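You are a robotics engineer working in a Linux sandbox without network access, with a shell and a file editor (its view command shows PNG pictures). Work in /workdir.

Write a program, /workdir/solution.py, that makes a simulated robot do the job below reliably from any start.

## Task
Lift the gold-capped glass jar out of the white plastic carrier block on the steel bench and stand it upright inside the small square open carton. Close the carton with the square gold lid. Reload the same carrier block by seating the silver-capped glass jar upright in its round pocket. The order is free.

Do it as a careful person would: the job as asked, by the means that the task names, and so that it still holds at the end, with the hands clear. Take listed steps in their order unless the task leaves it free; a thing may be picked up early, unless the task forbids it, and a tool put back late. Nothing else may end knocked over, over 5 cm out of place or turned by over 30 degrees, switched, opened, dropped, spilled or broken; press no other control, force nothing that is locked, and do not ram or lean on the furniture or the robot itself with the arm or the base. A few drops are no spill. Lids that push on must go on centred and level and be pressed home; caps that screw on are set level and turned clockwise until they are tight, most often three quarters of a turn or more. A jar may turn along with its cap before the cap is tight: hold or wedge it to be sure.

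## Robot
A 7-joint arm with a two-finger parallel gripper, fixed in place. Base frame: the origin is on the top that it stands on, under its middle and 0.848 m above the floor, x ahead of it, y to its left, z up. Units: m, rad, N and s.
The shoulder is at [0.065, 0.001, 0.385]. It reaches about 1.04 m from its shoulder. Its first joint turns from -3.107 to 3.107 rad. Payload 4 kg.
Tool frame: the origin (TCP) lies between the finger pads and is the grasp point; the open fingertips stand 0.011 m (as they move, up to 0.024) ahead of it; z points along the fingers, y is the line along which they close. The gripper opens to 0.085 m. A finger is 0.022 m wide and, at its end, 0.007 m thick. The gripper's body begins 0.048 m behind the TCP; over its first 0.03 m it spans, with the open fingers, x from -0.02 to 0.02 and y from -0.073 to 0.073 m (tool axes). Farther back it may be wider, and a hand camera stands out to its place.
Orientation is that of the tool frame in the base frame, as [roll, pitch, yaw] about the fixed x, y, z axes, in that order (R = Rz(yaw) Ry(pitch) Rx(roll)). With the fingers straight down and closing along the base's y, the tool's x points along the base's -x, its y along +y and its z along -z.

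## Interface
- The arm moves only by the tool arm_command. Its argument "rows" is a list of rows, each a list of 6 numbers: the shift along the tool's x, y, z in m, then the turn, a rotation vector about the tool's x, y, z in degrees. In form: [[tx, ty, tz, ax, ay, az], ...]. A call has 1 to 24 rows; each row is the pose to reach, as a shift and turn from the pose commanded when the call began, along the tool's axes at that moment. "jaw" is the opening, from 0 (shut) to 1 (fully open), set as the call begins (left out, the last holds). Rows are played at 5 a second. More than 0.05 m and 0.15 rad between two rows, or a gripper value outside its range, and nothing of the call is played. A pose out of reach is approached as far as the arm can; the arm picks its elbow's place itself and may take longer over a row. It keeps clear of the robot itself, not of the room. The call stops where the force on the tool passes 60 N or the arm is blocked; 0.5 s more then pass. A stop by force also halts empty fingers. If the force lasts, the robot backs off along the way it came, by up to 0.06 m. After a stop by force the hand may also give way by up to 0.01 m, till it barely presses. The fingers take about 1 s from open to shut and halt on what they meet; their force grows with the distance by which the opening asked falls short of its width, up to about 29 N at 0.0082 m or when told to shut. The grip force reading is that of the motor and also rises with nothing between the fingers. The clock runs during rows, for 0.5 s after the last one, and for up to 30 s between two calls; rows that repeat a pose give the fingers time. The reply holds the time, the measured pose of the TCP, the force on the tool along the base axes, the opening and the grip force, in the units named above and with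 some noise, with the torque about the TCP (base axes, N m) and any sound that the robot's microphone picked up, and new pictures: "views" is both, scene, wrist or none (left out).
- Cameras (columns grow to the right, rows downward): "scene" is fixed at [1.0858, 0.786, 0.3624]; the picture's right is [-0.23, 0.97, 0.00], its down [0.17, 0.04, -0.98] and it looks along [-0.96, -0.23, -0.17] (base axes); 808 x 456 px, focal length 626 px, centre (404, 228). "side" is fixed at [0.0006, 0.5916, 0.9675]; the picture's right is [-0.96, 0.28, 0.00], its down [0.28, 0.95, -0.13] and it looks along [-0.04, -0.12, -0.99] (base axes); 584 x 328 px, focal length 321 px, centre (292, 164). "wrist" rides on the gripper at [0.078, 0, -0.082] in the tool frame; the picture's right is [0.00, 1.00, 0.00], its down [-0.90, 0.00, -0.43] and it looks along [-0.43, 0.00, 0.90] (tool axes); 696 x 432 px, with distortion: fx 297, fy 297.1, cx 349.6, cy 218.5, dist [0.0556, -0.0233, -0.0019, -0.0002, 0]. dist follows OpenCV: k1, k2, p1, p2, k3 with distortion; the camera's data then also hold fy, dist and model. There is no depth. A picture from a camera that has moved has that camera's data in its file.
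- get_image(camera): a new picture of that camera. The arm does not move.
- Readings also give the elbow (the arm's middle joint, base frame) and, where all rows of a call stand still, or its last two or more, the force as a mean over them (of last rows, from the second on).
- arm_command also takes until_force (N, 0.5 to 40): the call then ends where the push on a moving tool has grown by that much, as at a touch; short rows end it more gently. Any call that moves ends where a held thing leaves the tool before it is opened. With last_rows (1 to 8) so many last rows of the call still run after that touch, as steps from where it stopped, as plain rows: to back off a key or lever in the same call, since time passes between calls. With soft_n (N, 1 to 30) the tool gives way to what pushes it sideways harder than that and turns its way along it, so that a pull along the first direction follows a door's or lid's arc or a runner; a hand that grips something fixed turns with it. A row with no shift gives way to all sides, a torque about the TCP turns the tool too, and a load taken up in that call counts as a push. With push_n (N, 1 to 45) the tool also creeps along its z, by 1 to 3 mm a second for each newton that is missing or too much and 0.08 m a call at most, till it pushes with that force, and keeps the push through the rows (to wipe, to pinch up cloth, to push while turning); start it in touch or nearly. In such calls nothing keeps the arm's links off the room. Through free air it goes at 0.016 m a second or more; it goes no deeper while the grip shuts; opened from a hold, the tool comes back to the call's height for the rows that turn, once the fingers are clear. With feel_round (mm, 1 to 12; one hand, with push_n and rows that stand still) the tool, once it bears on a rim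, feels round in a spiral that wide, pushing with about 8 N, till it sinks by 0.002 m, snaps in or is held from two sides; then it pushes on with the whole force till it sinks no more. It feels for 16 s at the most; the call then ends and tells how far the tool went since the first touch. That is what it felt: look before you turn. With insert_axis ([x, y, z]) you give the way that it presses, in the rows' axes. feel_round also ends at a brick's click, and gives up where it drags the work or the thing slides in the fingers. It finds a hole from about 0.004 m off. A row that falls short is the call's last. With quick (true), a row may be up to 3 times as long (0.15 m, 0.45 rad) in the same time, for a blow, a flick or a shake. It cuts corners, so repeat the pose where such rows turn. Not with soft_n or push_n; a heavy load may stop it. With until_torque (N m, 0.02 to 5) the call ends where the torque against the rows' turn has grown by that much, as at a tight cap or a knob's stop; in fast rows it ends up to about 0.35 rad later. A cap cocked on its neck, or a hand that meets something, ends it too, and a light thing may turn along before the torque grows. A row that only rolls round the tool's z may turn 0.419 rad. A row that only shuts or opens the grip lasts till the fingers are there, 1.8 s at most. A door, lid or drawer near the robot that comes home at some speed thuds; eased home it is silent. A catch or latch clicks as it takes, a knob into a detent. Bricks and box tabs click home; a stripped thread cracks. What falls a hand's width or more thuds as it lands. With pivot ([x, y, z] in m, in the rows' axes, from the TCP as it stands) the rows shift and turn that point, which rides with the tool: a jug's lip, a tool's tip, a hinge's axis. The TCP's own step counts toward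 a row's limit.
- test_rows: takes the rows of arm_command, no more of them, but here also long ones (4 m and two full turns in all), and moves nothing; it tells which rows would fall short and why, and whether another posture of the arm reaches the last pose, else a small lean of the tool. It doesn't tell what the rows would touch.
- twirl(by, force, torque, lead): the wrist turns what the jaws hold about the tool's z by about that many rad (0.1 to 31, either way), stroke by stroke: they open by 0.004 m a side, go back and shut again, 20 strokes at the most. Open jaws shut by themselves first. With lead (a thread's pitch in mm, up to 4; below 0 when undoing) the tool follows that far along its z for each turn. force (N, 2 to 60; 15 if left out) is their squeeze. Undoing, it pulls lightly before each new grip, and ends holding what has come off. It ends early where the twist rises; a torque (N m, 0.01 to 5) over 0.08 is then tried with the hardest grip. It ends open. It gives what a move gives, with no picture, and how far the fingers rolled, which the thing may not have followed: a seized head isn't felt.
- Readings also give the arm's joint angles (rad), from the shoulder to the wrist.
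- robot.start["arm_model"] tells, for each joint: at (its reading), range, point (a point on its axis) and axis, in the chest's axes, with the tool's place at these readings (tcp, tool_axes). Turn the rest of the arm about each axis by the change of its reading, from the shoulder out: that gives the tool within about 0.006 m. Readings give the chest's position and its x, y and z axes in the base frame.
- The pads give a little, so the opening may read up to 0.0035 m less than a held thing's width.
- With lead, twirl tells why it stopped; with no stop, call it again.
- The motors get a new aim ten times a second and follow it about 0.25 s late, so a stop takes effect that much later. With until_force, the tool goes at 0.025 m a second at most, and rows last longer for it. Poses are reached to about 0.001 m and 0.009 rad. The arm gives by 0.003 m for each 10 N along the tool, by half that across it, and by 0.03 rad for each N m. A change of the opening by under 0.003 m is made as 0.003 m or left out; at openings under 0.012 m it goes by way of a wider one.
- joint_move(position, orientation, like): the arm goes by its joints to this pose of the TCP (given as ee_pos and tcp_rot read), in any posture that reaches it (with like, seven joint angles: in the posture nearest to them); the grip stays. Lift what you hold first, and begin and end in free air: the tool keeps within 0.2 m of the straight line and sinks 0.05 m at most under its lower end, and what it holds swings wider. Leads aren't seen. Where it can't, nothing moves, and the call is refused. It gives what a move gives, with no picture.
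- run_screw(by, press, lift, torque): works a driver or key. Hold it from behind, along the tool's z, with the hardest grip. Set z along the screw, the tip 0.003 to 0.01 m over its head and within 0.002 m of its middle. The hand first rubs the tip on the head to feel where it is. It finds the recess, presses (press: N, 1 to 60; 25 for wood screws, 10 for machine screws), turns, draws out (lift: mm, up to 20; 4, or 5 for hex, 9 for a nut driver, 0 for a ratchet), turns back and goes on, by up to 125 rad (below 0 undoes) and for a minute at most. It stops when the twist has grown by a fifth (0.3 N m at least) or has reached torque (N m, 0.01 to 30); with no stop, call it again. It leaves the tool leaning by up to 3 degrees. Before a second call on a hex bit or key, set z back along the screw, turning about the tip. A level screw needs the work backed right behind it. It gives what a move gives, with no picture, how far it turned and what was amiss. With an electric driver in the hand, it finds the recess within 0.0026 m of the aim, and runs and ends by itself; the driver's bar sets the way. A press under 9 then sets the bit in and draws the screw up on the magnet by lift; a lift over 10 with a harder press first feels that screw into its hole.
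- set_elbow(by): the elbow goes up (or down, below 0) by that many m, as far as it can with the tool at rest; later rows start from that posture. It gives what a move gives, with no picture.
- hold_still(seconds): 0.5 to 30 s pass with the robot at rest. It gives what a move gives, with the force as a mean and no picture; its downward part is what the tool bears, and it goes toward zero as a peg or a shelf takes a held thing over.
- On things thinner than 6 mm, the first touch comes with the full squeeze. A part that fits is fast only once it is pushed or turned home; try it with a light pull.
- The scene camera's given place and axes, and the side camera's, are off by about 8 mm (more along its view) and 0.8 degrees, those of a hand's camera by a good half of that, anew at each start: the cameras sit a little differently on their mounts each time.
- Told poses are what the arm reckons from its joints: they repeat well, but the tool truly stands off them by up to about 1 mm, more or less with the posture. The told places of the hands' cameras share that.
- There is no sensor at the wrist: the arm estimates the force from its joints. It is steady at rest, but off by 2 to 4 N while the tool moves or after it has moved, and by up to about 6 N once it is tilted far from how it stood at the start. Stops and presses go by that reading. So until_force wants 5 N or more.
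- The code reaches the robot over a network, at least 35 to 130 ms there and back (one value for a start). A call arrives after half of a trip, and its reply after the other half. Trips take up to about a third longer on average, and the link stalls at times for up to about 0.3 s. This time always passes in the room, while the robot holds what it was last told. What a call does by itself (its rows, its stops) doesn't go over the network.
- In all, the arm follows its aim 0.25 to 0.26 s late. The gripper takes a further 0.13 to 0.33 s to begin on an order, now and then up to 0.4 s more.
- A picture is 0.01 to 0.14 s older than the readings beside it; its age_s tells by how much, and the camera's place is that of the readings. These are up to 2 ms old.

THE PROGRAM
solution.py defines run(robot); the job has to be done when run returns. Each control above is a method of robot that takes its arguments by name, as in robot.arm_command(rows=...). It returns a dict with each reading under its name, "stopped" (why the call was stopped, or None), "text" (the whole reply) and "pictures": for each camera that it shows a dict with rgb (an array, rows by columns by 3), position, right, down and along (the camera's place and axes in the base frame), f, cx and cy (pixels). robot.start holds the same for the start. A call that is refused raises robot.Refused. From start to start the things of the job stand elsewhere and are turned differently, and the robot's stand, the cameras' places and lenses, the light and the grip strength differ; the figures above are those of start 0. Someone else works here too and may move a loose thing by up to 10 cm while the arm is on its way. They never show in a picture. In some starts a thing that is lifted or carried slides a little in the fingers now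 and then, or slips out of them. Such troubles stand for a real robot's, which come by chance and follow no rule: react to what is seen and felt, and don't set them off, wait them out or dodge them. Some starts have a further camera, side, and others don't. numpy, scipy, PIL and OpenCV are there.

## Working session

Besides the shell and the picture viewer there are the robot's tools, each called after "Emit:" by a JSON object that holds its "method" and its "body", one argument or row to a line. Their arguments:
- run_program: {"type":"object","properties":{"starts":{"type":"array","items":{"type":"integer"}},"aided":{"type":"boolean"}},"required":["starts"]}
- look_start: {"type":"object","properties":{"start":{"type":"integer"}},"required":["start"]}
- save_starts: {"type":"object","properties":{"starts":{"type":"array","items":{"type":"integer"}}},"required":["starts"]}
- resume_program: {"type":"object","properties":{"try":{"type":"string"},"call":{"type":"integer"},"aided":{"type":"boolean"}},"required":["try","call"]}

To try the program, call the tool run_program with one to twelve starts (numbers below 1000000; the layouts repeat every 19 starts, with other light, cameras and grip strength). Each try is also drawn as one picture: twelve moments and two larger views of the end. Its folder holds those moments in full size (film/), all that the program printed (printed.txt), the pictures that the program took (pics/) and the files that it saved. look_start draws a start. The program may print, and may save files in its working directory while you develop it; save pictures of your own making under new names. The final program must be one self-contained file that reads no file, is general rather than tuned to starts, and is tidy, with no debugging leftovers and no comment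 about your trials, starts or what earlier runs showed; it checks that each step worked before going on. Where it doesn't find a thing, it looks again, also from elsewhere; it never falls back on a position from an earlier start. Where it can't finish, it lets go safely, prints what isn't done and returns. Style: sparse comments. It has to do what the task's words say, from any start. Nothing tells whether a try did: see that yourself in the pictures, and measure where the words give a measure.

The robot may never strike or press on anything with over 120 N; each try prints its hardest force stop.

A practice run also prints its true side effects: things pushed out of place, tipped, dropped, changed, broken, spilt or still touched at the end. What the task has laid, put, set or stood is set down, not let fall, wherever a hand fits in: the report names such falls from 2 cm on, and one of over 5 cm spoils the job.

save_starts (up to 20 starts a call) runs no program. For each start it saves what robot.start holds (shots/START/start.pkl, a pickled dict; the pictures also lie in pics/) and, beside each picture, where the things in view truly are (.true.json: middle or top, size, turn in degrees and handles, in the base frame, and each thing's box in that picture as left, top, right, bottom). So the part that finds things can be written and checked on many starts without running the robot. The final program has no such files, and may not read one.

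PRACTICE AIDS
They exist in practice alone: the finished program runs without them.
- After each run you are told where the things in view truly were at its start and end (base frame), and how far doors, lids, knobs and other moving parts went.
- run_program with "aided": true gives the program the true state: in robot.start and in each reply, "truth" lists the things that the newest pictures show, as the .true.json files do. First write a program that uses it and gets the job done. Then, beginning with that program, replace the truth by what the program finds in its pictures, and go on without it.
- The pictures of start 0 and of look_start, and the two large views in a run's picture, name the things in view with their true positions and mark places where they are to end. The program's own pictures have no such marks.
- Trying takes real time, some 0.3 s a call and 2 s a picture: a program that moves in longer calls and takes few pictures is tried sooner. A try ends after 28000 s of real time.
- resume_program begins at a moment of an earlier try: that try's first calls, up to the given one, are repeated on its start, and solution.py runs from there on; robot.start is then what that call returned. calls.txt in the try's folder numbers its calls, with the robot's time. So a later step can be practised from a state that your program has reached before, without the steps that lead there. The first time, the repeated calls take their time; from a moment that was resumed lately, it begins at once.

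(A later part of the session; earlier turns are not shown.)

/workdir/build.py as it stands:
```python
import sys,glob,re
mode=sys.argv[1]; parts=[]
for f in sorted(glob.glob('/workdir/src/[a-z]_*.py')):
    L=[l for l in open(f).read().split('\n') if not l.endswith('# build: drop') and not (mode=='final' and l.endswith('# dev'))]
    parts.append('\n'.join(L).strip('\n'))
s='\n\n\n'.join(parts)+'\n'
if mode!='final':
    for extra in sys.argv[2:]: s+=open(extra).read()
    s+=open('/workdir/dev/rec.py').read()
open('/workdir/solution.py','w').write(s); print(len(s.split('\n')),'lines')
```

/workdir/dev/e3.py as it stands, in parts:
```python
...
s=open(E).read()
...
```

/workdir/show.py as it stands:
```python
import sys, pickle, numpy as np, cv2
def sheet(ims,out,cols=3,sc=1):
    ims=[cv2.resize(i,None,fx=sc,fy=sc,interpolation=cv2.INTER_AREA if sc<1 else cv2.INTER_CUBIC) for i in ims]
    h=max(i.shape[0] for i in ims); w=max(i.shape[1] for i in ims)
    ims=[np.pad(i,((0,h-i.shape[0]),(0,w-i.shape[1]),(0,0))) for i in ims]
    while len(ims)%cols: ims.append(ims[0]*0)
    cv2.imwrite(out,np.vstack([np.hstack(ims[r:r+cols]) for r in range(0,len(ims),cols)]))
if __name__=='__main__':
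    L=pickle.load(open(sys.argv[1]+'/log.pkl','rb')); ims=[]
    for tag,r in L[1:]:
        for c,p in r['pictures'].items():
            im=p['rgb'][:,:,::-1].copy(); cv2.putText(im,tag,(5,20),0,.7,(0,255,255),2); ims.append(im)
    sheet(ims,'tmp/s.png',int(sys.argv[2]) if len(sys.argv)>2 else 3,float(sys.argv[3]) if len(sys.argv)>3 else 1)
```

View /workdir/runs/049_start5004/film.png

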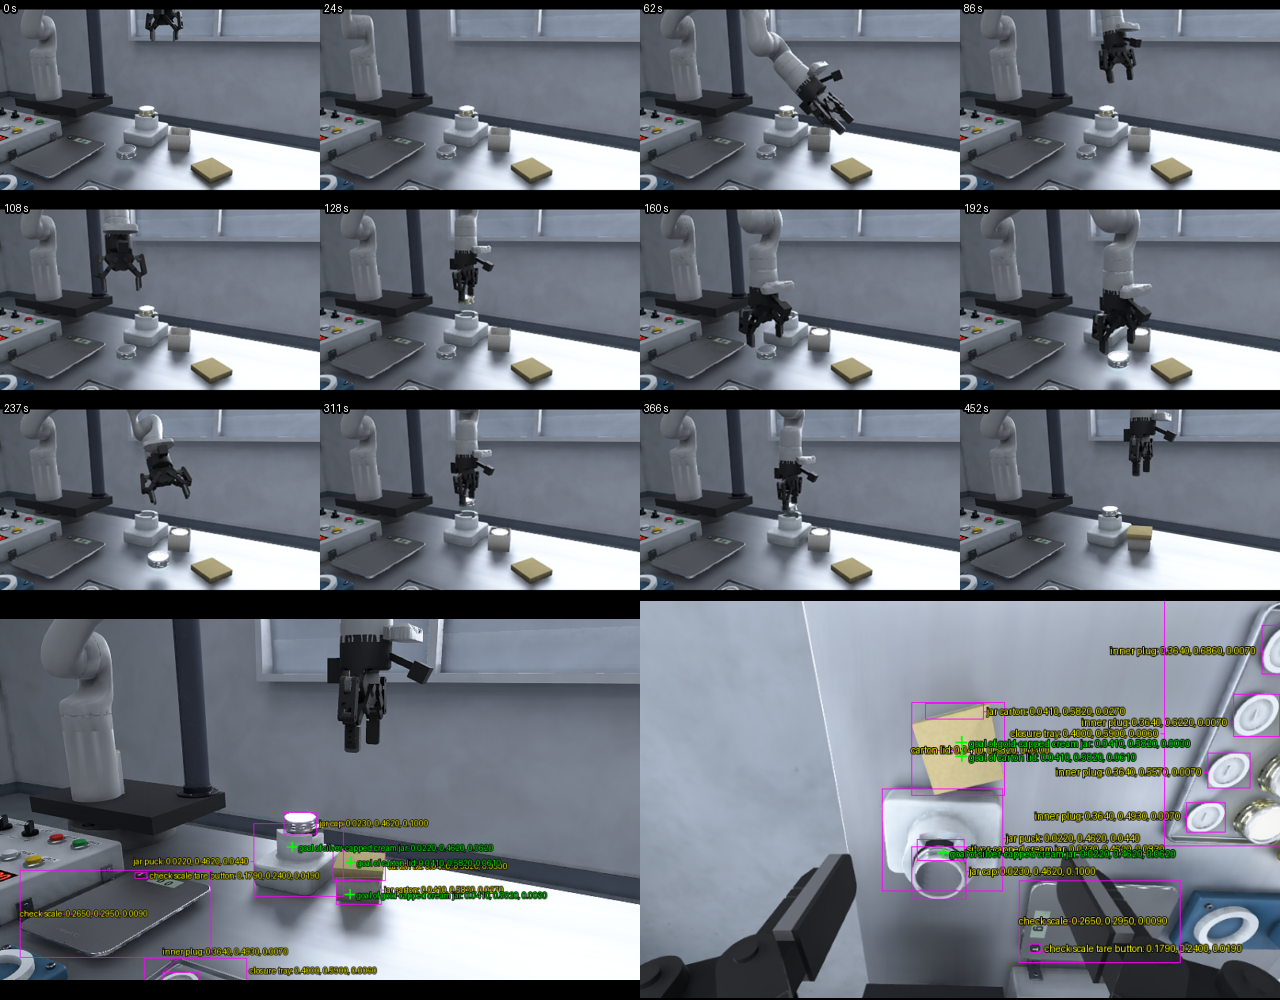

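View /workdir/runs/049_start5006/film.png

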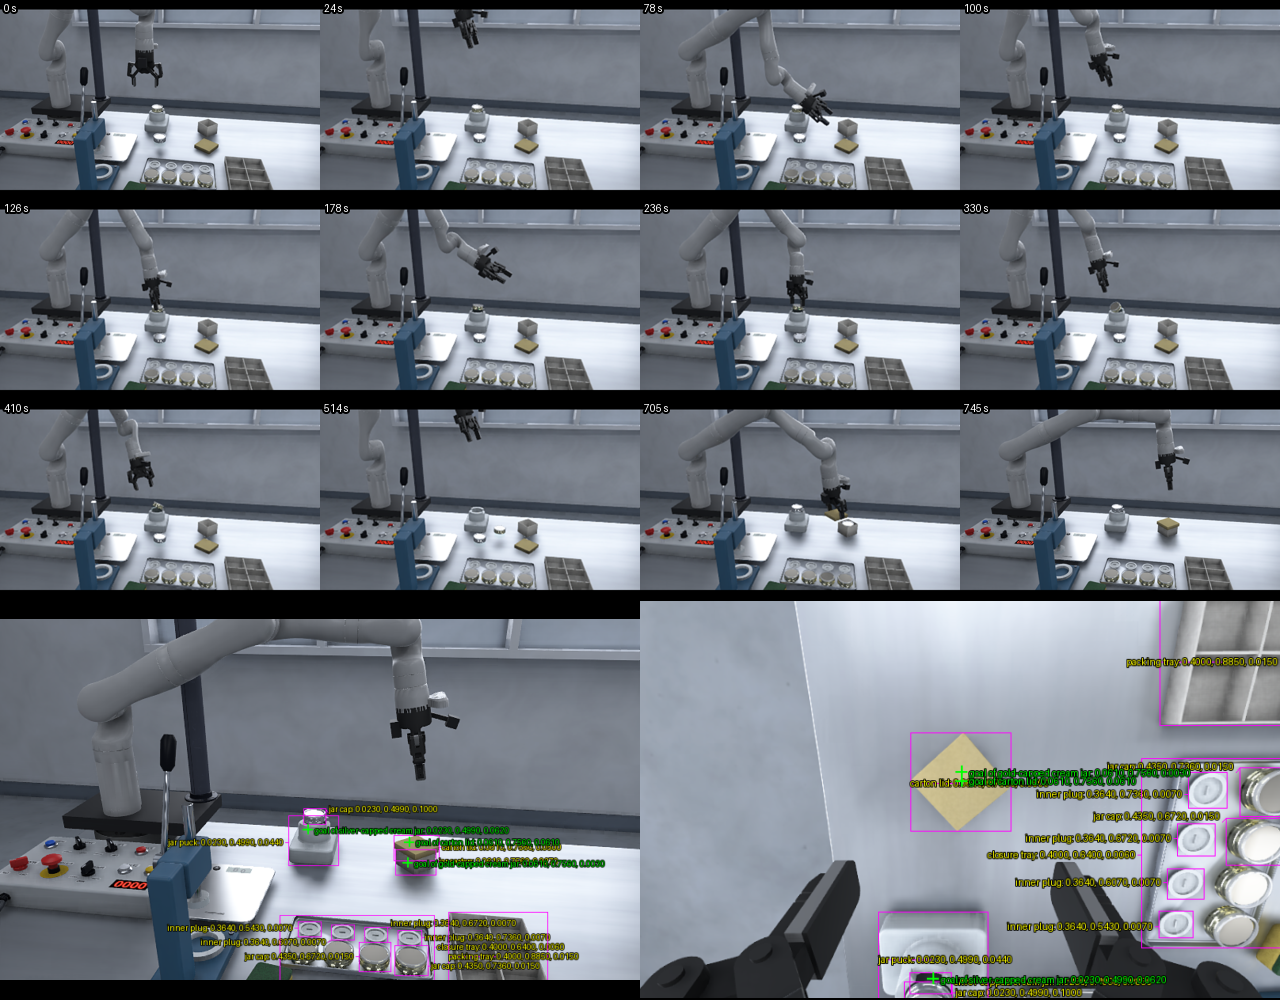

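```bash
cd /workdir && cat dev/pic.py; ls runs/049_start5004/pics | grep png | tr '\n' ' '; echo; ls runs/049_start5006/pics | grep png | tr '\n' ' '; echo; sed -n 95,135p runs/049_start5004/calls.txt | tr '\n' ';'
```

```text
# pic.py RUN cols scale idx...   (idx as in log.txt; 'all' = every picture)
import sys,pickle,cv2; sys.path.insert(0,'/workdir')
from show import sheet
st,C=pickle.load(open(f'/workdir/runs/{sys.argv[1]}/calls.pkl','rb')); ims=[]
idx=range(1,len(C)+1) if sys.argv[4]=='all' else [j for a in sys.argv[4:] for j in (range(int(a.split('-')[0]),min(len(C),int(a.split('-')[-1]))+1))]
for i in idx:
    for c,p in (C[i-1][2].get('pictures') or {}).items():
        im=p['rgb'][:,:,::-1].copy(); cv2.putText(im,str(i),(5,28),0,1,(0,255,255),2); ims.append(im)
sheet(ims,'/workdir/tmp/s.png',int(sys.argv[2]),float(sys.argv[3]))
000_scene.png 000_side.png 000_wrist.png 010_wrist.png 019_wrist.png 025_wrist.png 038_wrist.png 050_wrist.png 060_wrist.png 071_wrist.png 078_wrist.png 080_wrist.png 085_wrist.png 087_wrist.png 091_wrist.png 093_wrist.png 098_wrist.png 108_wrist.png 113_wrist.png 116_wrist.png 120_wrist.png 122_wrist.png 145_wrist.png 153_wrist.png 159_wrist.png 169_wrist.png 183_wrist.png 189_wrist.png 195_wrist.png 197_wrist.png 201_wrist.png 203_wrist.png 211_wrist.png 213_wrist.png 220_wrist.png 226_wrist.png 233_wrist.png 238_wrist.png 244_wrist.png 248_wrist.png 250_wrist.png 256_wrist.png 261_wrist.png 267_wrist.png 277_wrist.png 286_wrist.png 288_wrist.png 292_wrist.png 297_wrist.png 305_wrist.png 307_wrist.png 311_wrist.png 318_wrist.png 328_wrist.png 
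000_scene.png 000_side.png 000_wrist.png 015_wrist.png 023_wrist.png 030_wrist.png 043_wrist.png 056_wrist.png 065_wrist.png 074_wrist.png 080_wrist.png 083_wrist.png 087_wrist.png 090_wrist.png 101_wrist.png 110_wrist.png 114_wrist.png 125_wrist.png 140_wrist.png 149_wrist.png 155_wrist.png 173_wrist.png 181_wrist.png 186_wrist.png 195_wrist.png 204_wrist.png 213_wrist.png 222_wrist.png 241_wrist.png 248_wrist.png 254_wrist.png 263_wrist.png 278_wrist.png 288_wrist.png 294_wrist.png 316_wrist.png 324_wrist.png 329_wrist.png 339_wrist.png 350_wrist.png 358_wrist.png 361_wrist.png 363_wrist.png 367_wrist.png 370_wrist.png 373_wrist.png 375_wrist.png 379_wrist.png 387_wrist.png 392_wrist.png 395_wrist.png 399_wrist.png 401_wrist.png 407_wrist.png 409_wrist.png 415_wrist.png 424_wrist.png 432_wrist.png 434_wrist.png 438_wrist.png 443_wrist.png 453_wrist.png 455_wrist.png 459_wrist.png 468_wrist.png 479_wrist.png 
95 161.4 s arm_command;96 162.3 s arm_command;97 163.9 s arm_command;98 164.8 s arm_command;99 167.0 s arm_command;100 167.9 s arm_command;101 169.3 s arm_command;102 170.9 s arm_command;103 172.3 s joint_move;104 174.2 s arm_command;105 175.2 s arm_command;106 181.7 s joint_move;107 183.4 s joint_move;108 184.9 s arm_command;109 185.9 s arm_command;110 187.8 s arm_command;111 189.4 s arm_command;112 190.6 s arm_command;113 191.9 s arm_command;114 195.0 s arm_command;115 196.7 s joint_move;116 198.3 s joint_move;117 199.8 s joint_move;118 201.3 s joint_move;119 202.3 s arm_command;120 204.1 s joint_move;121 205.7 s joint_move;122 207.3 s joint_move;123 208.9 s joint_move;124 210.5 s joint_move;125 212.1 s joint_move;126 213.1 s arm_command;127 214.7 s joint_move;128 216.2 s joint_move;129 217.7 s joint_move;130 219.2 s joint_move;131 220.2 s arm_command;132 222.7 s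 joint_move;133 224.4 s joint_move;134 226.0 s joint_move;135 227.7 s joint_move;
```

```bash
cd /workdir && python3 build.py dev
```

```text
1659 lines
```

Emit:
{"method": "run_program", "body": {
  "starts": [5004,5006]
}}

```text
start 5004: the program ran to its end; ended at 262 s after 172 calls; force stops 0; side effects: none; picture: runs/050_start5004/film.png
truly, at the start (base frame, m): gold-capped cream jar middle [0.025, 0.45, 0.083], turned -90.0 degrees; gift box top [0.041, 0.582, 0.003], turned -74.0 degrees; carton lid middle [0.147, 0.715, 0.008], turned 57.0 degrees; jar carton middle [0.041, 0.582, 0.027], turned -74.0 degrees; silver-capped cream jar middle [0.21, 0.49, 0.021], turned -90.0 degrees; puck top [0.025, 0.45, 0.062], turned -90.0 degrees; jar cap middle [0.025, 0.45, 0.1], turned -90.0 degrees; jar puck middle [0.025, 0.45, 0.044], turned -90.0 degrees
truly, at the end (base frame, m): gift box top [0.041, 0.582, 0.003], turned -74.0 degrees; carton lid middle [0.04, 0.583, 0.05], turned 106.0 degrees; jar carton middle [0.041, 0.582, 0.027], turned -74.0 degrees; silver-capped cream jar middle [0.025, 0.451, 0.083], turned -70.0 degrees; puck top [0.025, 0.45, 0.062], turned -90.0 degrees; jar cap middle [0.025, 0.451, 0.1], turned -70.0 degrees; jar cap middle [0.04, 0.584, 0.042], turned -84.0 degrees; jar puck middle [0.025, 0.45, 0.044], turned -90.0 degrees; packing drawer middle [0.052, 0.47, -0.11], slid to 0.0 (shut 0.0, open 0.34); inner plug middle [0.364, 0.557, 0.007], turned -90.0 degrees; inner plug middle [0.364, 0.622, 0.007], turned -90.0 degrees; inner plug middle [0.364, 0.493, 0.007], turned -90.0 degrees; inner plug middle [0.364, 0.686, 0.007], turned -90.0 degrees; closure tray middle [0.4, 0.59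, 0.006], turned -90.0 degrees; check scale tare button middle [0.179, 0.24, 0.019], slid to -0.0 (shut 0.0, open 0.002); check scale middle [0.265, 0.295, 0.009], turned -90.0 degrees
truly, parts that move: packing drawer slides from 0 (shut) to 340 (open) mm: 0 at the start, 0 to 0 on the way, 0 at the end; check scale tare button slides from 0 (shut) to 2 (open) mm: -0 at the start, -0 to -0 on the way, -0 at the end; outfeed start button slides from 0 (shut) to 3 (open) mm: -0 at the start, -0 to -0 on the way, -0 at the end; capper button slides from 0 (shut) to 3 (open) mm: -0 at the start, -0 to -0 on the way, -0 at the end; outfeed stop button slides from 0 (shut) to 3 (open) mm: -0 at the start, -0 to -0 on the way, -0 at the end

start 5006: the program ran to its end; ended at 612 s after 369 calls; force stops 0; side effects: none; picture: runs/050_start5006/film.png
truly, at the start (base frame, m): gold-capped cream jar middle [0.025, 0.5, 0.083], turned -90.0 degrees; gift box top [0.059, 0.755, 0.003], turned -139.0 degrees; carton lid middle [0.198, 0.747, 0.008], turned 145.0 degrees; jar carton middle [0.059, 0.755, 0.027], turned -139.0 degrees; silver-capped cream jar middle [0.21, 0.54, 0.021], turned -90.0 degrees; puck top [0.025, 0.5, 0.062], turned -90.0 degrees; jar cap middle [0.025, 0.5, 0.1], turned -90.0 degrees; jar cap middle [0.21, 0.54, 0.038], turned -90.0 degrees; jar puck middle [0.025, 0.5, 0.044], turned -90.0 degrees; check scale middle [0.265, 0.345, 0.009], turned -90.0 degrees; press lever middle [0.455, 0.322, 0.302], turned to -0.0 degrees (shut 0.0, open 90.0); press ram middle [0.46, 0.36, 0.185], slid to -0.0 (shut 0.0, open 0.056); check scale tare button middle [0.179, 0.29, 0.019], slid to -0.0 (shut 0.0, open 0.002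); inner plug middle [0.364, 0.543, 0.007], turned -90.0 degrees; inner plug middle [0.364, 0.607, 0.007], turned -90.0 degrees; outfeed start button middle [0.205, 0.18, 0.068], slid to -0.0 (shut 0.0, open 0.003)
truly, at the end (base frame, m): gift box top [0.059, 0.755, 0.003], turned -139.0 degrees; carton lid middle [0.059, 0.754, 0.05], turned -138.0 degrees; jar carton middle [0.059, 0.755, 0.027], turned -139.0 degrees; silver-capped cream jar middle [0.024, 0.5, 0.083], turned -71.0 degrees; puck top [0.025, 0.5, 0.062], turned -90.0 degrees; jar cap middle [0.058, 0.755, 0.042], turned 37.0 degrees; jar cap middle [0.024, 0.5, 0.1], turned -71.0 degrees; jar puck middle [0.025, 0.5, 0.044], turned -90.0 degrees; inner plug middle [0.364, 0.736, 0.007], turned -90.0 degrees; inner plug middle [0.364, 0.672, 0.007], turned -90.0 degrees; inner plug middle [0.364, 0.607, 0.007], turned -90.0 degrees; closure tray middle [0.4, 0.64, 0.006], turned -90.0 degrees; packing tray middle [0.4, 0.885, 0.015], turned 0.0 degrees; inner plug middle [0.364, 0.543, 0.007], turned -90.0 degrees; jar cap middle [0.435, 0.736, 0.015], turned -90.0 degrees; jar cap middle [0.435, 0.672, 0.015], turned -90.0 degrees
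truly, parts that move: press lever turns from 0 (shut) to 90 (open) degrees: -0 at the start, -0 to -0 on the way, -0 at the end; press ram slides from 0 (shut) to 56 (open) mm: -0 at the start, -0 to -0 on the way, -0 at the end; check scale tare button slides from 0 (shut) to 2 (open) mm: -0 at the start, -0 to -0 on the way, -0 at the end; outfeed start button slides from 0 (shut) to 3 (open) mm: -0 at the start, -0 to -0 on the way, -0 at the end; capper button slides from 0 (shut) to 3 (open) mm: -0 at the start, -0 to -0 on the way, -0 at the end; outfeed stop button slides from 0 (shut) to 3 (open) mm: -0 at the start, -0 to -0 on the way, -0 at the end; counter reset button slides from 0 (shut) to 3 (open) mm: -0 at the start, -0 to -0 on the way, -0 at the end
```

```bash
cd /workdir && python3 - <<'E'
import cv2,sys
from show import sheet
def mk(run,ids,out,cols,scale):
    ims=[]
    for i in ids:
        im=cv2.imread(f'runs/{run}/pics/{i:03d}_wrist.png'); cv2.putText(im,str(i),(5,28),0,1,(0,255,255),2); ims.append(im)
    sheet(ims,out,cols,scale)
mk('049_start5004',[98,108,113,116,120,122,145,153,159],'tmp/s.png',3,0.7)
mk('049_start5004',[201,203,211,213,220,226,233,238,244,248,250,256,261,267,277,286],'tmp/s2.png',4,0.6)
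E
sed -n 86,113p runs/049_start5004/calls.txt | tr '\n' ';'; echo;  grep -E "SETBACK|left the|examine|right|rest|drag|turned|confirm| in |Traceback|there|held" runs/050_start5006/log.txt | cut -c1-150; cat runs/049_start5004/pics/120_wrist.json | head -30
```

```text
86 150.8 s arm_command;87 151.8 s arm_command;88 152.8 s arm_command;89 154.7 s joint_move;90 156.0 s joint_move;91 156.9 s arm_command;92 157.9 s arm_command;93 159.5 s arm_command;94 160.5 s arm_command;95 161.4 s arm_command;96 162.3 s arm_command;97 163.9 s arm_command;98 164.8 s arm_command;99 167.0 s arm_command;100 167.9 s arm_command;101 169.3 s arm_command;102 170.9 s arm_command;103 172.3 s joint_move;104 174.2 s arm_command;105 175.2 s arm_command;106 181.7 s joint_move;107 183.4 s joint_move;108 184.9 s arm_command;109 185.9 s arm_command;110 187.8 s arm_command;111 189.4 s arm_command;112 190.6 s arm_command;113 191.9 s arm_command;
 71 held gold-capped jar 0.98 [-0.1889 -0.0271 -0.1738] 0.7
 75   STOP the held thing left the tool; the commanded pose is now the measured one [0.0371 0.5619 0.1759] [-0.5, -2.1, 0.5] 
 75 SETBACK it slipped out of the fingers
118 examine gold-capped jar [0.017  0.5906 0.03  ] 0.67 False [0.0149 0.5762 0.0296] 87.0
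119 right gold-capped jar 4.28 [0.0236 0.5995 0.0363] [ 0.0688 -0.0792 -0.9945] [ 0.9237 -0.3716  0.0935] [ 0.0079  0.     -0.0245] 0.056
124   there 0.51
128 rest 4.1 [0.1175 0.6563 0.028 ] 90.0
185 examine gold-capped jar [0.1175 0.6563 0.028 ] 0.65 False [0.1135 0.66   0.0279] 88.0
186 right gold-capped jar 2.95 [0.1091 0.6772 0.0312] [-0.2054  0.8226 -0.5303] [0.9685 0.2489 0.0108] [ 0.0039  0.     -0.0177] 0.056
193   there 0.58
197 rest 2.59 [0.0125 0.6213 0.049 ] 0.0
254 examine gold-capped jar [0.0125 0.6213 0.049 ] 0.76 False [0.0129 0.6213 0.0473] 0.0
265 held gold-capped jar 0.99 [ 0.2827 -0.1189  0.4953] 0.7
268 held gold-capped jar 0.97 [ 0.4068 -0.0011  0.2885] 0.7
270 held gold-capped jar 0.96 [ 0.1247 -0.0926  0.1836] 0.3
274 held gold-capped jar 0.96 [ 0.1476 -0.0049 -0.0904] 0.6
274 in 0 [-0.0003 -0.0004  0.015 ] 0.3
282 confirm gold-capped jar True 0.0025
295 held silver-capped jar 0.89 [-0.1427 -0.0415 -0.1324] -0.1
301 held silver-capped jar 0.9 [-0.6043 -0.162   0.0804] -0.3
303 held silver-capped jar 0.95 [-0.0892  0.0864  0.5268] 0.0
307 held silver-capped jar 0.95 [0.2109 0.0615 0.0033] -0.2
307 in 0 [ 0.0002 -0.0004 -0.0001] 0.1
315 confirm silver-capped jar True -0.0015
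334 held lid 0.98 [ 0.3063  0.1263 -0.019 ] -1.0
343 held lid 0.94 [ 0.4257 -0.9771  0.1373] -1.0
345 held lid 0.95 [ 0.1897  0.0222 -0.5619] -0.7
349 held lid 0.96 [ 0.2774  0.3815 -0.1653] -1.7
349 in 0 [-0.0003 -0.0003 -0.0002] 0.2
368 confirm lid True 0.0007
{"position": [0.2354, 0.5653, 0.1359], "right": [0.9422, -0.3352, 0.0056], "down": [-0.3043, -0.848, 0.4339], "along": [-0.1408, -0.4105, -0.9009], "f": 297.0, "cx": 349.6, "cy": 218.5, "fy": 297.1, "dist": [0.0556, -0.0233, -0.0019, -0.0002, 0], "model": "radial", "age_s": 0.044}
```

View /workdir/tmp/s.png

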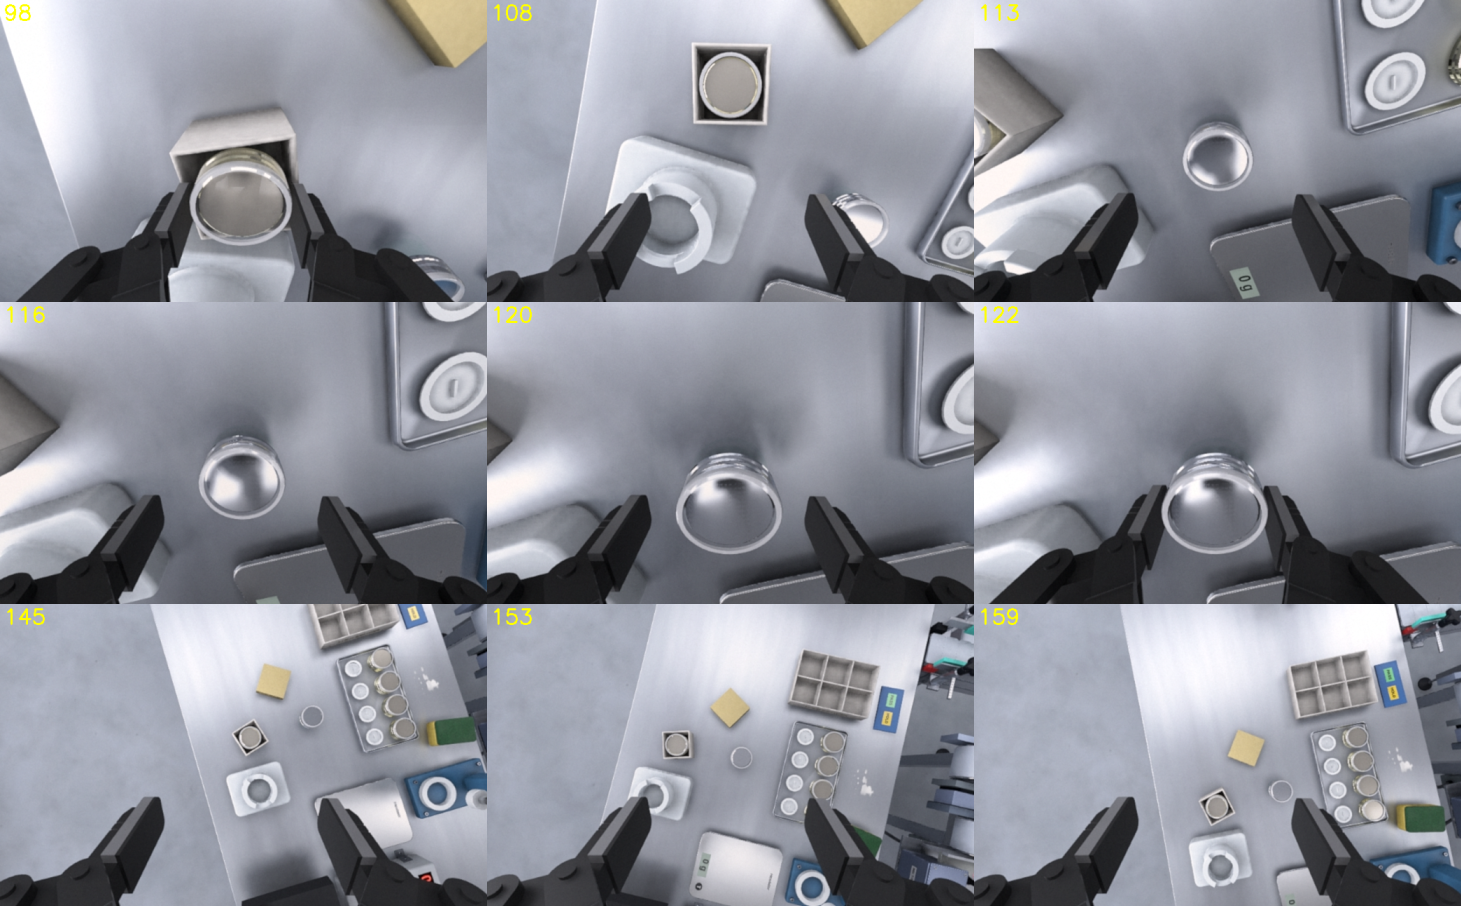

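View /workdir/tmp/s2.png

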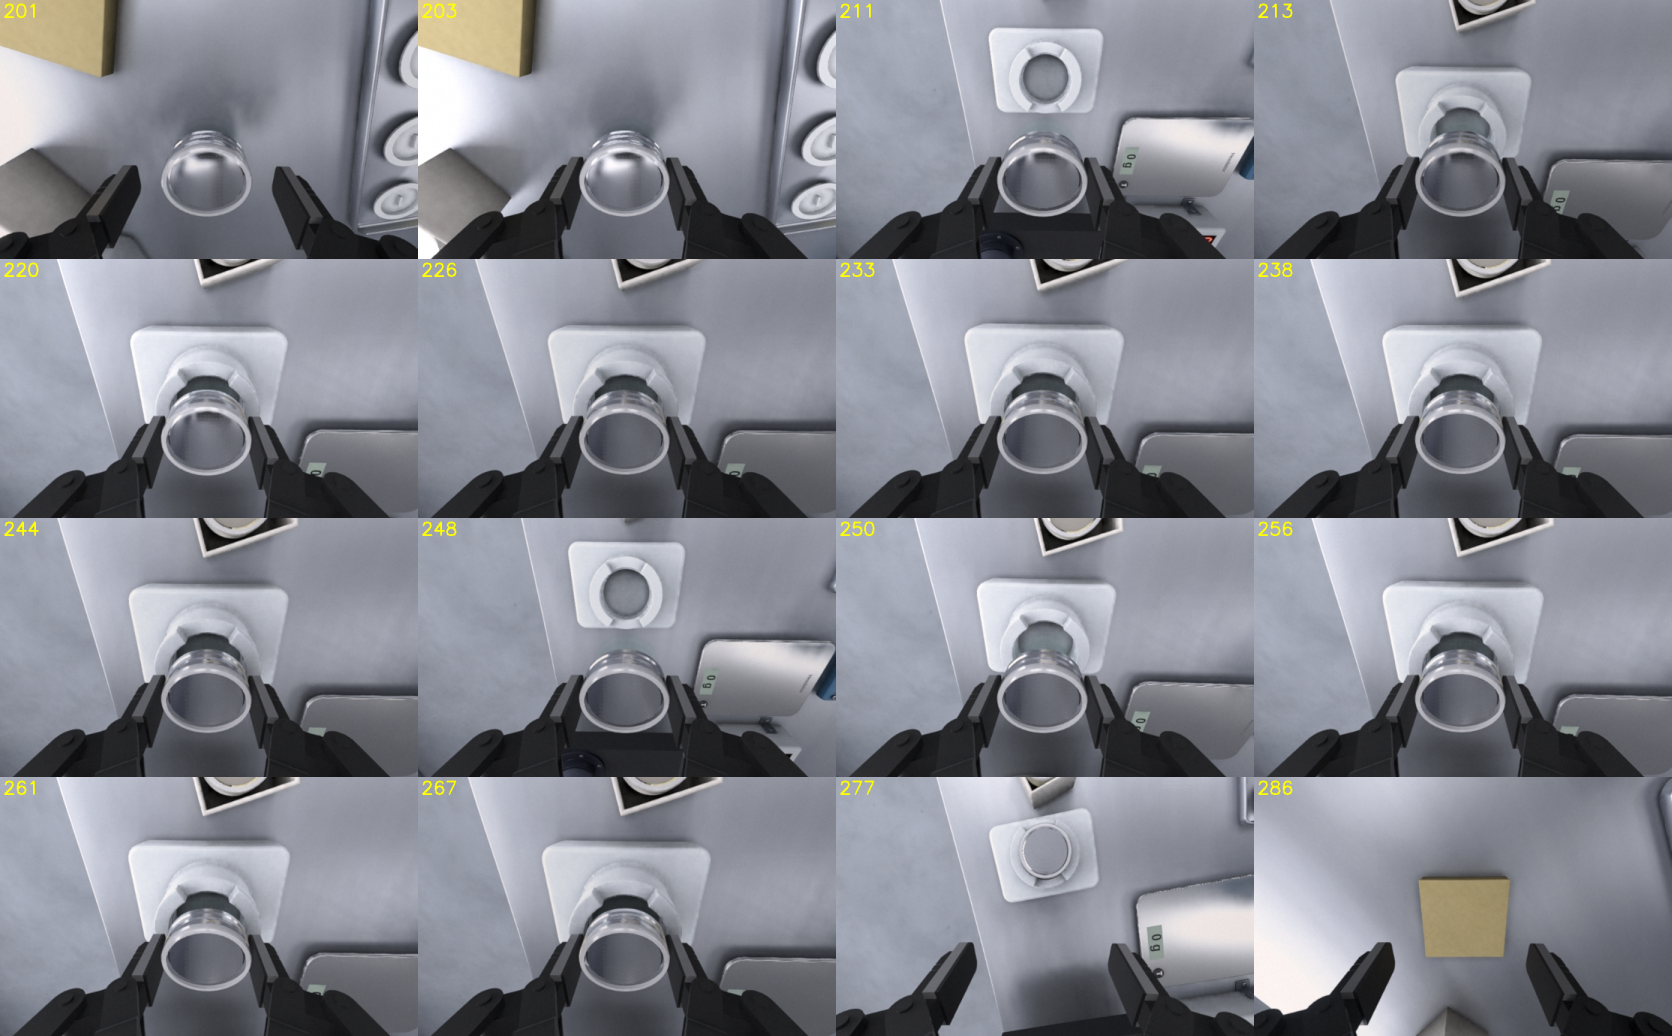

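```bash
cd /workdir && cat > solution.py <<'E'
def run(robot):
    print(robot.start.get('stopped'), '|', robot.start['text'][:900])
E
```

```text
(no output)
```

Emit:
{"method": "resume_program", "body": {
  "try": "049_start5004",
  "call": 104
}}

```text
start 5004: the program ran to its end; ended at 174 s after 0 calls; force stops 0; side effects: stock jar/cap is still touched; picture: runs/051_start5004/film.png
truly, at the start (base frame, m): gold-capped cream jar middle [0.025, 0.45, 0.083], turned -90.0 degrees; gift box top [0.041, 0.582, 0.003], turned -74.0 degrees; carton lid middle [0.147, 0.715, 0.008], turned 57.0 degrees; jar carton middle [0.041, 0.582, 0.027], turned -74.0 degrees; silver-capped cream jar middle [0.21, 0.49, 0.021], turned -90.0 degrees; puck top [0.025, 0.45, 0.062], turned -90.0 degrees; jar cap middle [0.025, 0.45, 0.1], turned -90.0 degrees; jar puck middle [0.025, 0.45, 0.044], turned -90.0 degrees
truly, at the end (base frame, m): gift box top [0.041, 0.582, 0.003], turned -74.0 degrees; carton lid middle [0.147, 0.715, 0.008], turned 57.0 degrees; jar carton middle [0.041, 0.582, 0.027], turned -74.0 degrees; silver-capped cream jar middle [0.035, 0.418, 0.197], turned -72.0 degrees; puck top [0.024, 0.45, 0.062], turned -90.0 degrees; jar cap middle [0.035, 0.418, 0.215], turned -72.0 degrees; jar puck middle [0.024, 0.45, 0.044], turned -90.0 degrees; jar cap middle [0.041, 0.582, 0.042], turned -83.0 degrees; check scale tare button middle [0.179, 0.24, 0.019], slid to -0.0 (shut 0.0, open 0.002); check scale middle [0.265, 0.295, 0.009], turned -90.0 degrees; packing drawer middle [0.052, 0.47, -0.11], slid to 0.0 (shut 0.0, open 0.34); outfeed start button middle [0.205, 0.13, 0.068], slid to -0.0 (shut 0.0, open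 0.003); inner plug middle [0.364, 0.493, 0.007], turned -90.0 degrees; capper button middle [0.29, 0.135, 0.068], slid to -0.0 (shut 0.0, open 0.003); outfeed stop button middle [0.205, 0.07, 0.068], slid to -0.0 (shut 0.0, open 0.003); inner plug middle [0.364, 0.557, 0.007], turned -90.0 degrees
truly, parts that move: packing drawer slides from 0 (shut) to 340 (open) mm: 0 at the start, 0 to 0 on the way, 0 at the end; check scale tare button slides from 0 (shut) to 2 (open) mm: -0 at the start, -0 to -0 on the way, -0 at the end; outfeed start button slides from 0 (shut) to 3 (open) mm: -0 at the start, -0 to -0 on the way, -0 at the end; capper button slides from 0 (shut) to 3 (open) mm: -0 at the start, -0 to -0 on the way, -0 at the end; outfeed stop button slides from 0 (shut) to 3 (open) mm: -0 at the start, -0 to -0 on the way, -0 at the end
stopped in row 6: the arm was blocked (arm near the robot's body); the commanded pose is now the measured one | time_s: 174.2
ee_pos: [0.0346, 0.4191, 0.2298]
tcp_rot: [3.138, 0.007, 1.548]
force: [0.9, 1.1, -1.1]
moment: [-0.09, 0.14, -0.14]
width: 0.0559
gripper_force: 19.3
joint angles: [1.56, 0.489, -0.099, 1.85, 0.068, 0.813, -0.147]
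elbow: [0.0679, 0.197, 0.757]
joints allow a turn about the tool's z of: [0.175, -4.189]
chest position: [0.0003, -0.0001, 0.3848]
chest axes: [[1.0, 0.0, 0.0], [0.0, 1.0, 0.0], [0.0, 0.0, 1.0]]
stops so far: 1
stopped in row 6: the arm was blocked (arm near the robot's body); the commanded pose is now the measured one
```

```bash
cd /workdir && grep -l "near the robot" runs/*/log.txt | wc -l; grep -H "near the robot" runs/*/log.txt | cut -c1-230 | tail -20; ls runs/*/log.txt | wc -l; sed -n 165,235p runs/049_start5004/calls.txt | tr '\n' ';'; echo; for i in 201 203 211 213 220 226 233 238 244 248 250 256 261 267; do echo -n "$i "; cut -c1-130 runs/049_start5004/pics/${i}_wrist.json; echo; done; grep -H " in 0.001 " runs/04[0-9]*/log.txt | cut -c1-120
```

```text
3
runs/032_start215/log.txt:  1   STOP stopped in row 2: the arm was blocked (arm near the robot's body); the commanded pose is now the measured one [-0.0636  0.455   0.3003] [0.0, 0.6, 0.0] 
runs/032_start215/log.txt:  2   STOP stopped in row 2: the arm was blocked (arm near the robot's body); the commanded pose is now the measured one [-0.0634  0.4548  0.3187] [0.1, 0.0, 0.9] 
runs/032_start215/log.txt:  3   STOP stopped in row 2: the arm was blocked (arm near the robot's body); the commanded pose is now the measured one [-0.0634  0.4547  0.3182] [-0.5, 1.5, 2.4] 
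runs/032_start215/log.txt:  5   STOP stopped in row 1: the arm was blocked (arm near the robot's body); the commanded pose is now the measured one [-0.063   0.4548  0.3479] [-1.0, 0.1, 0.9] 
runs/032_start215/log.txt:  6   STOP stopped in row 2: the arm was blocked (arm near the robot's body); the commanded pose is now the measured one [-0.0628  0.4544  0.3515] [-0.3, 0.3, 0.1] 
runs/032_start215/log.txt:  7   STOP stopped in row 1: the arm was blocked (arm near the robot's body); the commanded pose is now the measured one [-0.0628  0.4543  0.3519] [-1.1, 0.4, 0.8] 
runs/032_start215/log.txt:  8   STOP stopped in row 2: the arm was blocked (arm near the robot's body); the commanded pose is now the measured one [-0.0628  0.4545  0.3543] [-0.7, -0.1, 0.8] 
runs/032_start215/log.txt:  9   STOP stopped in row 1: the arm was blocked (arm near the robot's body); the commanded pose is now the measured one [-0.0627  0.4545  0.3542] [-0.4, 0.6, 0.3] 
runs/032_start215/log.txt: 10   STOP stopped in row 1: the arm was blocked (arm near the robot's body); the commanded pose is now the measured one [-0.0628  0.4543  0.3552] [0.4, 0.5, 0.9] 
runs/033_start215/log.txt:  1   STOP stopped in row 3: the arm was blocked (arm near the robot's body); the commanded pose is now the measured one [-0.0644  0.4554  0.3061] [-0.3, 0.2, 1.3] 
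runs/033_start215/log.txt:336   STOP stopped in row 3: the arm was blocked (arm near the robot's body); the commanded pose is now the measured one [0.0268 0.4359 0.2014] [-0.8, 0.9, 1.1] 
runs/050_start5004/log.txt:  1   STOP stopped in row 1: the arm was blocked (arm near the robot's body); the commanded pose is now the measured one [-0.1342  0.44    0.3423] [0.6, 0.3, -0.2] 
127
165 288.1 s arm_command;166 289.0 s arm_command;167 289.9 s arm_command;168 291.5 s arm_command;169 292.4 s arm_command;170 294.7 s arm_command;171 295.6 s arm_command;172 297.0 s arm_command;173 298.7 s arm_command;174 300.0 s joint_move;175 301.3 s joint_move;176 302.7 s joint_move;177 303.8 s arm_command;178 304.8 s arm_command;179 308.2 s arm_command;180 309.2 s arm_command;181 310.2 s arm_command;182 311.2 s arm_command;183 313.2 s arm_command;184 314.1 s arm_command;185 315.2 s arm_command;186 316.2 s arm_command;187 317.9 s arm_command;188 318.9 s arm_command;189 320.2 s arm_command;190 321.1 s arm_command;191 322.3 s arm_command;192 323.2 s arm_command;193 324.7 s arm_command;194 325.7 s arm_command;195 326.9 s arm_command;196 327.9 s arm_command;197 329.0 s arm_command;198 329.9 s arm_command;199 331.3 s arm_command;200 332.2 s arm_command;201 333.4 s arm_command;202 334.4 s arm_command;203 335.4 s arm_command;204 336.8 s arm_command;205 337.8 s arm_command;206 339.1 s arm_command;207 340.0 s arm_command;208 341.2 s arm_command;209 342.2 s arm_command;210 344.6 s arm_command;211 346.9 s arm_command;212 347.9 s arm_command;213 350.9 s arm_command;214 351.9 s arm_command;215 352.9 s arm_command;216 353.8 s arm_command;217 355.8 s arm_command;218 356.8 s arm_command;219 357.9 s arm_command;220 358.8 s arm_command;221 360.3 s arm_command;222 361.3 s arm_command;223 362.5 s arm_command;224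 363.5 s arm_command;225 364.4 s arm_command;226 366.1 s arm_command;227 367.0 s arm_command;228 368.7 s arm_command;229 369.6 s arm_command;230 370.6 s arm_command;231 371.8 s arm_command;232 372.9 s arm_command;233 374.3 s arm_command;234 375.1 s arm_command;235 377.0 s joint_move;
201 {"position": [0.2288, 0.6664, 0.1367], "right": [0.9658, -0.2592, -0.0047], "down": [-0.2317, -0.871, 0.4333], "along": [-0.1165, 

203 {"position": [0.2288, 0.6664, 0.1367], "right": [0.9658, -0.2592, -0.0045], "down": [-0.2318, -0.871, 0.4333], "along": [-0.1163, 

211 {"position": [0.0241, 0.4902, 0.2994], "right": [1.0, 0.002, -0.0032], "down": [0.0032, -0.9033, 0.4291], "along": [-0.002, -0.429

213 {"position": [0.024, 0.5319, 0.2378], "right": [1.0, 0.0022, -0.0033], "down": [0.0033, -0.903, 0.4296], "along": [-0.002, -0.4296

220 {"position": [0.0242, 0.5321, 0.2092], "right": [1.0, 0.0013, -0.0047], "down": [0.0032, -0.8993, 0.4374], "along": [-0.0037, -0.4

226 {"position": [0.0244, 0.5339, 0.2091], "right": [1.0, -0.0027, -0.0058], "down": [0.0001, -0.8991, 0.4377], "along": [-0.0063, -0.

233 {"position": [0.0224, 0.5347, 0.2085], "right": [1.0, 0.0054, 0.0014], "down": [0.0043, -0.9015, 0.4329], "along": [0.0036, -0.432

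238 {"position": [0.0223, 0.5393, 0.2076], "right": [1.0, -0.0026, -0.0001], "down": [-0.0024, -0.9003, 0.4354], "along": [-0.0012, -0

244 {"position": [0.0216, 0.5401, 0.2076], "right": [1.0, 0.005, -0.0018], "down": [0.0053, -0.9008, 0.4343], "along": [0.0005, -0.434

248 {"position": [0.0224, 0.5038, 0.2967], "right": [0.9999, 0.011, -0.0006], "down": [0.0101, -0.8928, 0.4504], "along": [0.0045, -0.

250 {"position": [0.0207, 0.5426, 0.2343], "right": [0.9998, 0.0192, -0.0083], "down": [0.0208, -0.8914, 0.4528], "along": [0.0013, -0

256 {"position": [0.023, 0.543, 0.2064], "right": [0.9999, 0.0107, -0.0093], "down": [0.0138, -0.8917, 0.4526], "along": [-0.0035, -0.

261 {"position": [0.0231, 0.5435, 0.2055], "right": [1.0, 0.0021, -0.0091], "down": [0.006, -0.8902, 0.4556], "along": [-0.0071, -0.45

267 {"position": [0.0218, 0.5427, 0.1982], "right": [0.9999, 0.011, -0.0015], "down": [0.0105, -0.8921, 0.4518], "along": [0.0036, -0.

runs/040_start407/log.txt:170 in 0.001 [ 0.0008 -0.0006  0.0096] 0.5
runs/040_start407/log.txt:198 in 0.001 [ 0.0007 -0.0016  0.0107] 0.3
runs/040_start407/log.txt:225 in 0.001 [-0.0009 -0.0009  0.0094] 1.1
runs/040_start407/log.txt:258 in 0.001 [ 0.001  -0.0008  0.0109] 0.2
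runs/040_start407/log.txt:294 in 0.001 [-0.0044 -0.0008 -0.0031] 16.8
runs/040_start407/log.txt:318 in 0.001 [-0.0007 -0.0012 -0.0002] 0.5
runs/041_start407/log.txt:123 in 0.001 [0.0001 0.0008 0.0003] 0.3
runs/041_start407/log.txt:155 in 0.001 [0.0004 0.0017 0.0029] 14.5
runs/041_start407/log.txt:194 in 0.001 [ 0.0002 -0.0002  0.0016] 0.4
runs/044_start240/log.txt:121 in 0.001 [-0.0002  0.002  -0.    ] 0.3
runs/044_start240/log.txt:187 in 0.001 [ 0.0004 -0.0003  0.0002] 0.7
runs/044_start407/log.txt:127 in 0.001 [-0.0006  0.0024  0.0012] 1.1
```

```bash
cd /workdir && cat > solution.py <<'E'
def run(robot):
    r = robot.arm_command(rows=[[0.0] * 6], views='both')
    print(r['ee_pos'], r['tcp_rot'], r['force'])
    for t in r['truth']:
        if any(k in str(t) for k in ('silver', 'puck')) or ('jar cap' in str(t) and '0.4' in str(t) and '0.02' in str(t)): print({k: v for k, v in t.items() if k != 'box'})
E
```

```text
(no output)
```

Emit:
{"method": "resume_program", "body": {
  "try": "049_start5004",
  "call": 181,
  "aided": true
}}

```text
start 5004: the program ran to its end; ended at 311 s after 1 calls; force stops 0; side effects: stock jar/cap is still touched; picture: runs/052_start5004/film.png
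truly, at the start (base frame, m): gold-capped cream jar middle [0.025, 0.45, 0.083], turned -90.0 degrees; gift box top [0.041, 0.582, 0.003], turned -74.0 degrees; carton lid middle [0.147, 0.715, 0.008], turned 57.0 degrees; jar carton middle [0.041, 0.582, 0.027], turned -74.0 degrees; silver-capped cream jar middle [0.21, 0.49, 0.021], turned -90.0 degrees; puck top [0.025, 0.45, 0.062], turned -90.0 degrees; jar cap middle [0.025, 0.45, 0.1], turned -90.0 degrees; jar puck middle [0.025, 0.45, 0.044], turned -90.0 degrees
truly, at the end (base frame, m): gold-capped cream jar middle [0.041, 0.582, 0.024], turned -83.0 degrees; gift box top [0.041, 0.582, 0.003], turned -74.0 degrees; carton lid middle [0.147, 0.715, 0.008], turned 57.0 degrees; jar carton middle [0.041, 0.582, 0.027], turned -74.0 degrees; silver-capped cream jar middle [0.024, 0.452, 0.114], turned -75.0 degrees; puck top [0.024, 0.45, 0.062], turned -90.0 degrees; jar cap middle [0.024, 0.452, 0.131], turned -75.0 degrees; jar puck middle [0.024, 0.45, 0.044], turned -90.0 degrees; jar cap middle [0.041, 0.582, 0.042], turned -83.0 degrees; packing drawer middle [0.052, 0.47, -0.11], slid to 0.0 (shut 0.0, open 0.34); check scale tare button middle [0.179, 0.24, 0.019], slid to -0.0 (shut 0.0, open 0.002); check scale middle [0.265, 0.295, 0.009], turned -90.0 degrees; inner plug middle [0.364, 0.493, 0.007], turned -90.0 degrees; outfeed start button middle [0.205, 0.13, 0.068], slid to -0.0 (shut 0.0, open 0.003); inner plug middle [0.364, 0.557, 0.007], turned -90.0 degrees; inner plug middle [0.364, 0.622, 0.007], turned -90.0 degrees
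truly, parts that move: check scale tare button slides from 0 (shut) to 2 (open) mm: -0 at the start, -0 to -0 on the way, -0 at the end; packing drawer slides from 0 (shut) to 340 (open) mm: 0 at the start, 0 to 0 on the way, 0 at the end; outfeed start button slides from 0 (shut) to 3 (open) mm: -0 at the start, -0 to -0 on the way, -0 at the end; capper button slides from 0 (shut) to 3 (open) mm: -0 at the start, -0 to -0 on the way, -0 at the end; outfeed stop button slides from 0 (shut) to 3 (open) mm: -0 at the start, -0 to -0 on the way, -0 at the end
[0.0239, 0.4533, 0.1464] [-3.138, 0.002, 1.576] [0.3, 0.8, -0.8]
{'name': 'silver-capped cream jar', 'centre': [0.024, 0.452, 0.114], 'size': [0.054, 0.054, 0.041], 'yaw': -75.0, 'tilt': 0, 'foot_top_z': [0.093, 0.135]}
{'name': 'puck', 'top': [0.024, 0.45, 0.062], 'size': [0.057, 0.057], 'yaw': -90.0}
{'name': 'jar cap', 'centre': [0.024, 0.452, 0.131], 'size': [0.056, 0.056, 0.021], 'yaw': -75.0, 'tilt': 0, 'foot_top_z': [0.121, 0.142]}
{'name': 'jar puck', 'centre': [0.024, 0.45, 0.044], 'size': [0.111, 0.147, 0.089], 'yaw': -90.0, 'tilt': 0, 'foot_top_z': [0.0, 0.089]}
```

```bash
cd /workdir && grep -E "spot|held|gripped|mount| in |above" runs/050_start5004/log.txt | cut -c1-170 | sed -n 1,45p
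```

```text
  1   STOP stopped in row 1: the arm was blocked (arm near the robot's body); the commanded pose is now the measured one [-0.1342  0.44    0.3423] [0.6, 0.3, -0.2] 
 31 spot lid 0.012 [([0.1451, 0.7166], 0.98, 1.0, 1.0), ([0.1405, 0.7095], 0.6, 1.0, 0.9)]
 41 spot carton 0.012 [([0.0376, 0.5844], 0.97, 1.0, 2.6)]
 50 spot carrier block 0.012 [([0.0232, 0.4502], 0.96, 1.0, 3.0)]
 58 spot silver-capped jar 0.012 [([0.21, 0.4924], 0.98, 1.0, 1.1)]
 58 mount [-3.4214  0.9457 -9.6231  1.2926 -0.1569  1.1905] [('lid', array([0.1448, 0.7167, 0.016 ]), 57.0), ('carton', array([0.0384, 0.5844, 0.054 ]), 16.0), ('carrier 
 64 spot gold-capped jar 0.012 [([0.0246, 0.4514], 0.91, 1.0, 0.3)]
 66 spot gold-capped jar 0.012 [([0.0247, 0.4506], 0.87, 1.0, 0.5), ([0.025, 0.4569], 0.48, 1.0, 0.8)]
 70 spot gold-capped jar 0.012 [([0.0244, 0.4503], 0.9, 1.0, 0.8)]
 72 spot gold-capped jar 0.012 [([0.0244, 0.4506], 0.9, 0.72, 0.4)]
 72 gripped [-0.2561 -0.0603  8.3987] [-4.1482  0.8871 -9.7523  1.4566 -0.5883  1.8418]
 72 held gold-capped jar 0.91 [ 0.2997 -0.011   0.3898] 0.2
 75 held gold-capped jar 0.85 [-0.2017  0.0167  0.4876] -0.2
 75 spot carton 0.012 [([0.04, 0.5839], 0.95, 1.0, 1.0)]
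 77 held gold-capped jar 0.75 [-0.6512  0.1193 -0.4322] 0.1
 77 above 0.85 0.43
 81 held gold-capped jar 0.89 [0.0117 0.1569 0.4656] 0.4
 81 above 0.66 0.2
 81 spot carton 0.13 [([0.049, 0.5585], 0.71, 0.32, 0.2), ([0.0332, 0.5583], 0.67, 0.29, 0.0)]
 81 in 0 [-0.0009  0.0006  0.0153] 0.4
 89 spot gold-capped jar 0.012 [([0.0384, 0.5862], 0.92, 1.0, -1.7)]
 89 spot carton 0.012 [([0.0399, 0.5841], 0.98, 1.0, -0.2)]
 94 spot silver-capped jar 0.012 [([0.2099, 0.4919], 0.9, 1.0, 0.1)]
 96 spot silver-capped jar 0.012 [([0.2099, 0.4915], 0.91, 1.0, 0.3)]
100 spot silver-capped jar 0.012 [([0.2101, 0.4912], 0.92, 1.0, 0.3)]
102 spot silver-capped jar 0.012 [([0.21, 0.4911], 0.85, 0.7, -0.0)]
102 gripped [-0.3665 -0.2689  4.4006] [-4.7231  0.4003 -9.3798  1.7503 -0.7752  1.9537]
102 held silver-capped jar 0.86 [0.262  0.0211 0.389 ] 0.5
108 held silver-capped jar 0.85 [-0.6363  0.5231 -0.0583] -0.1
108 spot carrier block 0.012 [([0.0244, 0.4524], 0.96, 1.0, 1.8), ([0.0178, 0.4526], 0.28, 1.0, 1.4)]
110 held silver-capped jar 0.86 [-0.6781  0.5924 -0.087 ] -0.0
110 above 0.91 0.6
114 held silver-capped jar 0.87 [-0.3128  0.4125  0.2886] 0.3
114 above 0.83 0.46
114 in 0 [ 0.     -0.0005  0.    ] 0.1
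123 spot silver-capped jar 0.012 [([0.025, 0.4526], 0.94, 1.0, -0.8)]
123 spot carrier block 0.012 [([0.0246, 0.4527], 0.96, 1.0, 2.1)]
131 spot lid 0.012 [([0.1471, 0.7166], 0.98, 1.0, 2.0)]
133 spot lid 0.012 [([0.147, 0.7161], 0.98, 1.0, 1.2)]
137 spot lid 0.012 [([0.1467, 0.7156], 0.98, 0.83, 1.3), ([0.1467, 0.7156], 0.98, 0.83, 1.3)]
142 spot lid 0.012 [([0.146, 0.7158], 0.97, 0.79, 1.0)]
142 gripped [-0.6768 -0.4675  1.9493] [-6.1159  0.5565 -9.4517  1.7815 -0.9986  2.4982]
142 held lid 0.97 [0.5205 0.1289 0.0756] -1.2
149 held lid 0.93 [1.1498 0.6471 0.5025] -0.9
149 spot carton 0.012 [([0.0401, 0.5839], 0.99, 1.0, -1.1)]
```

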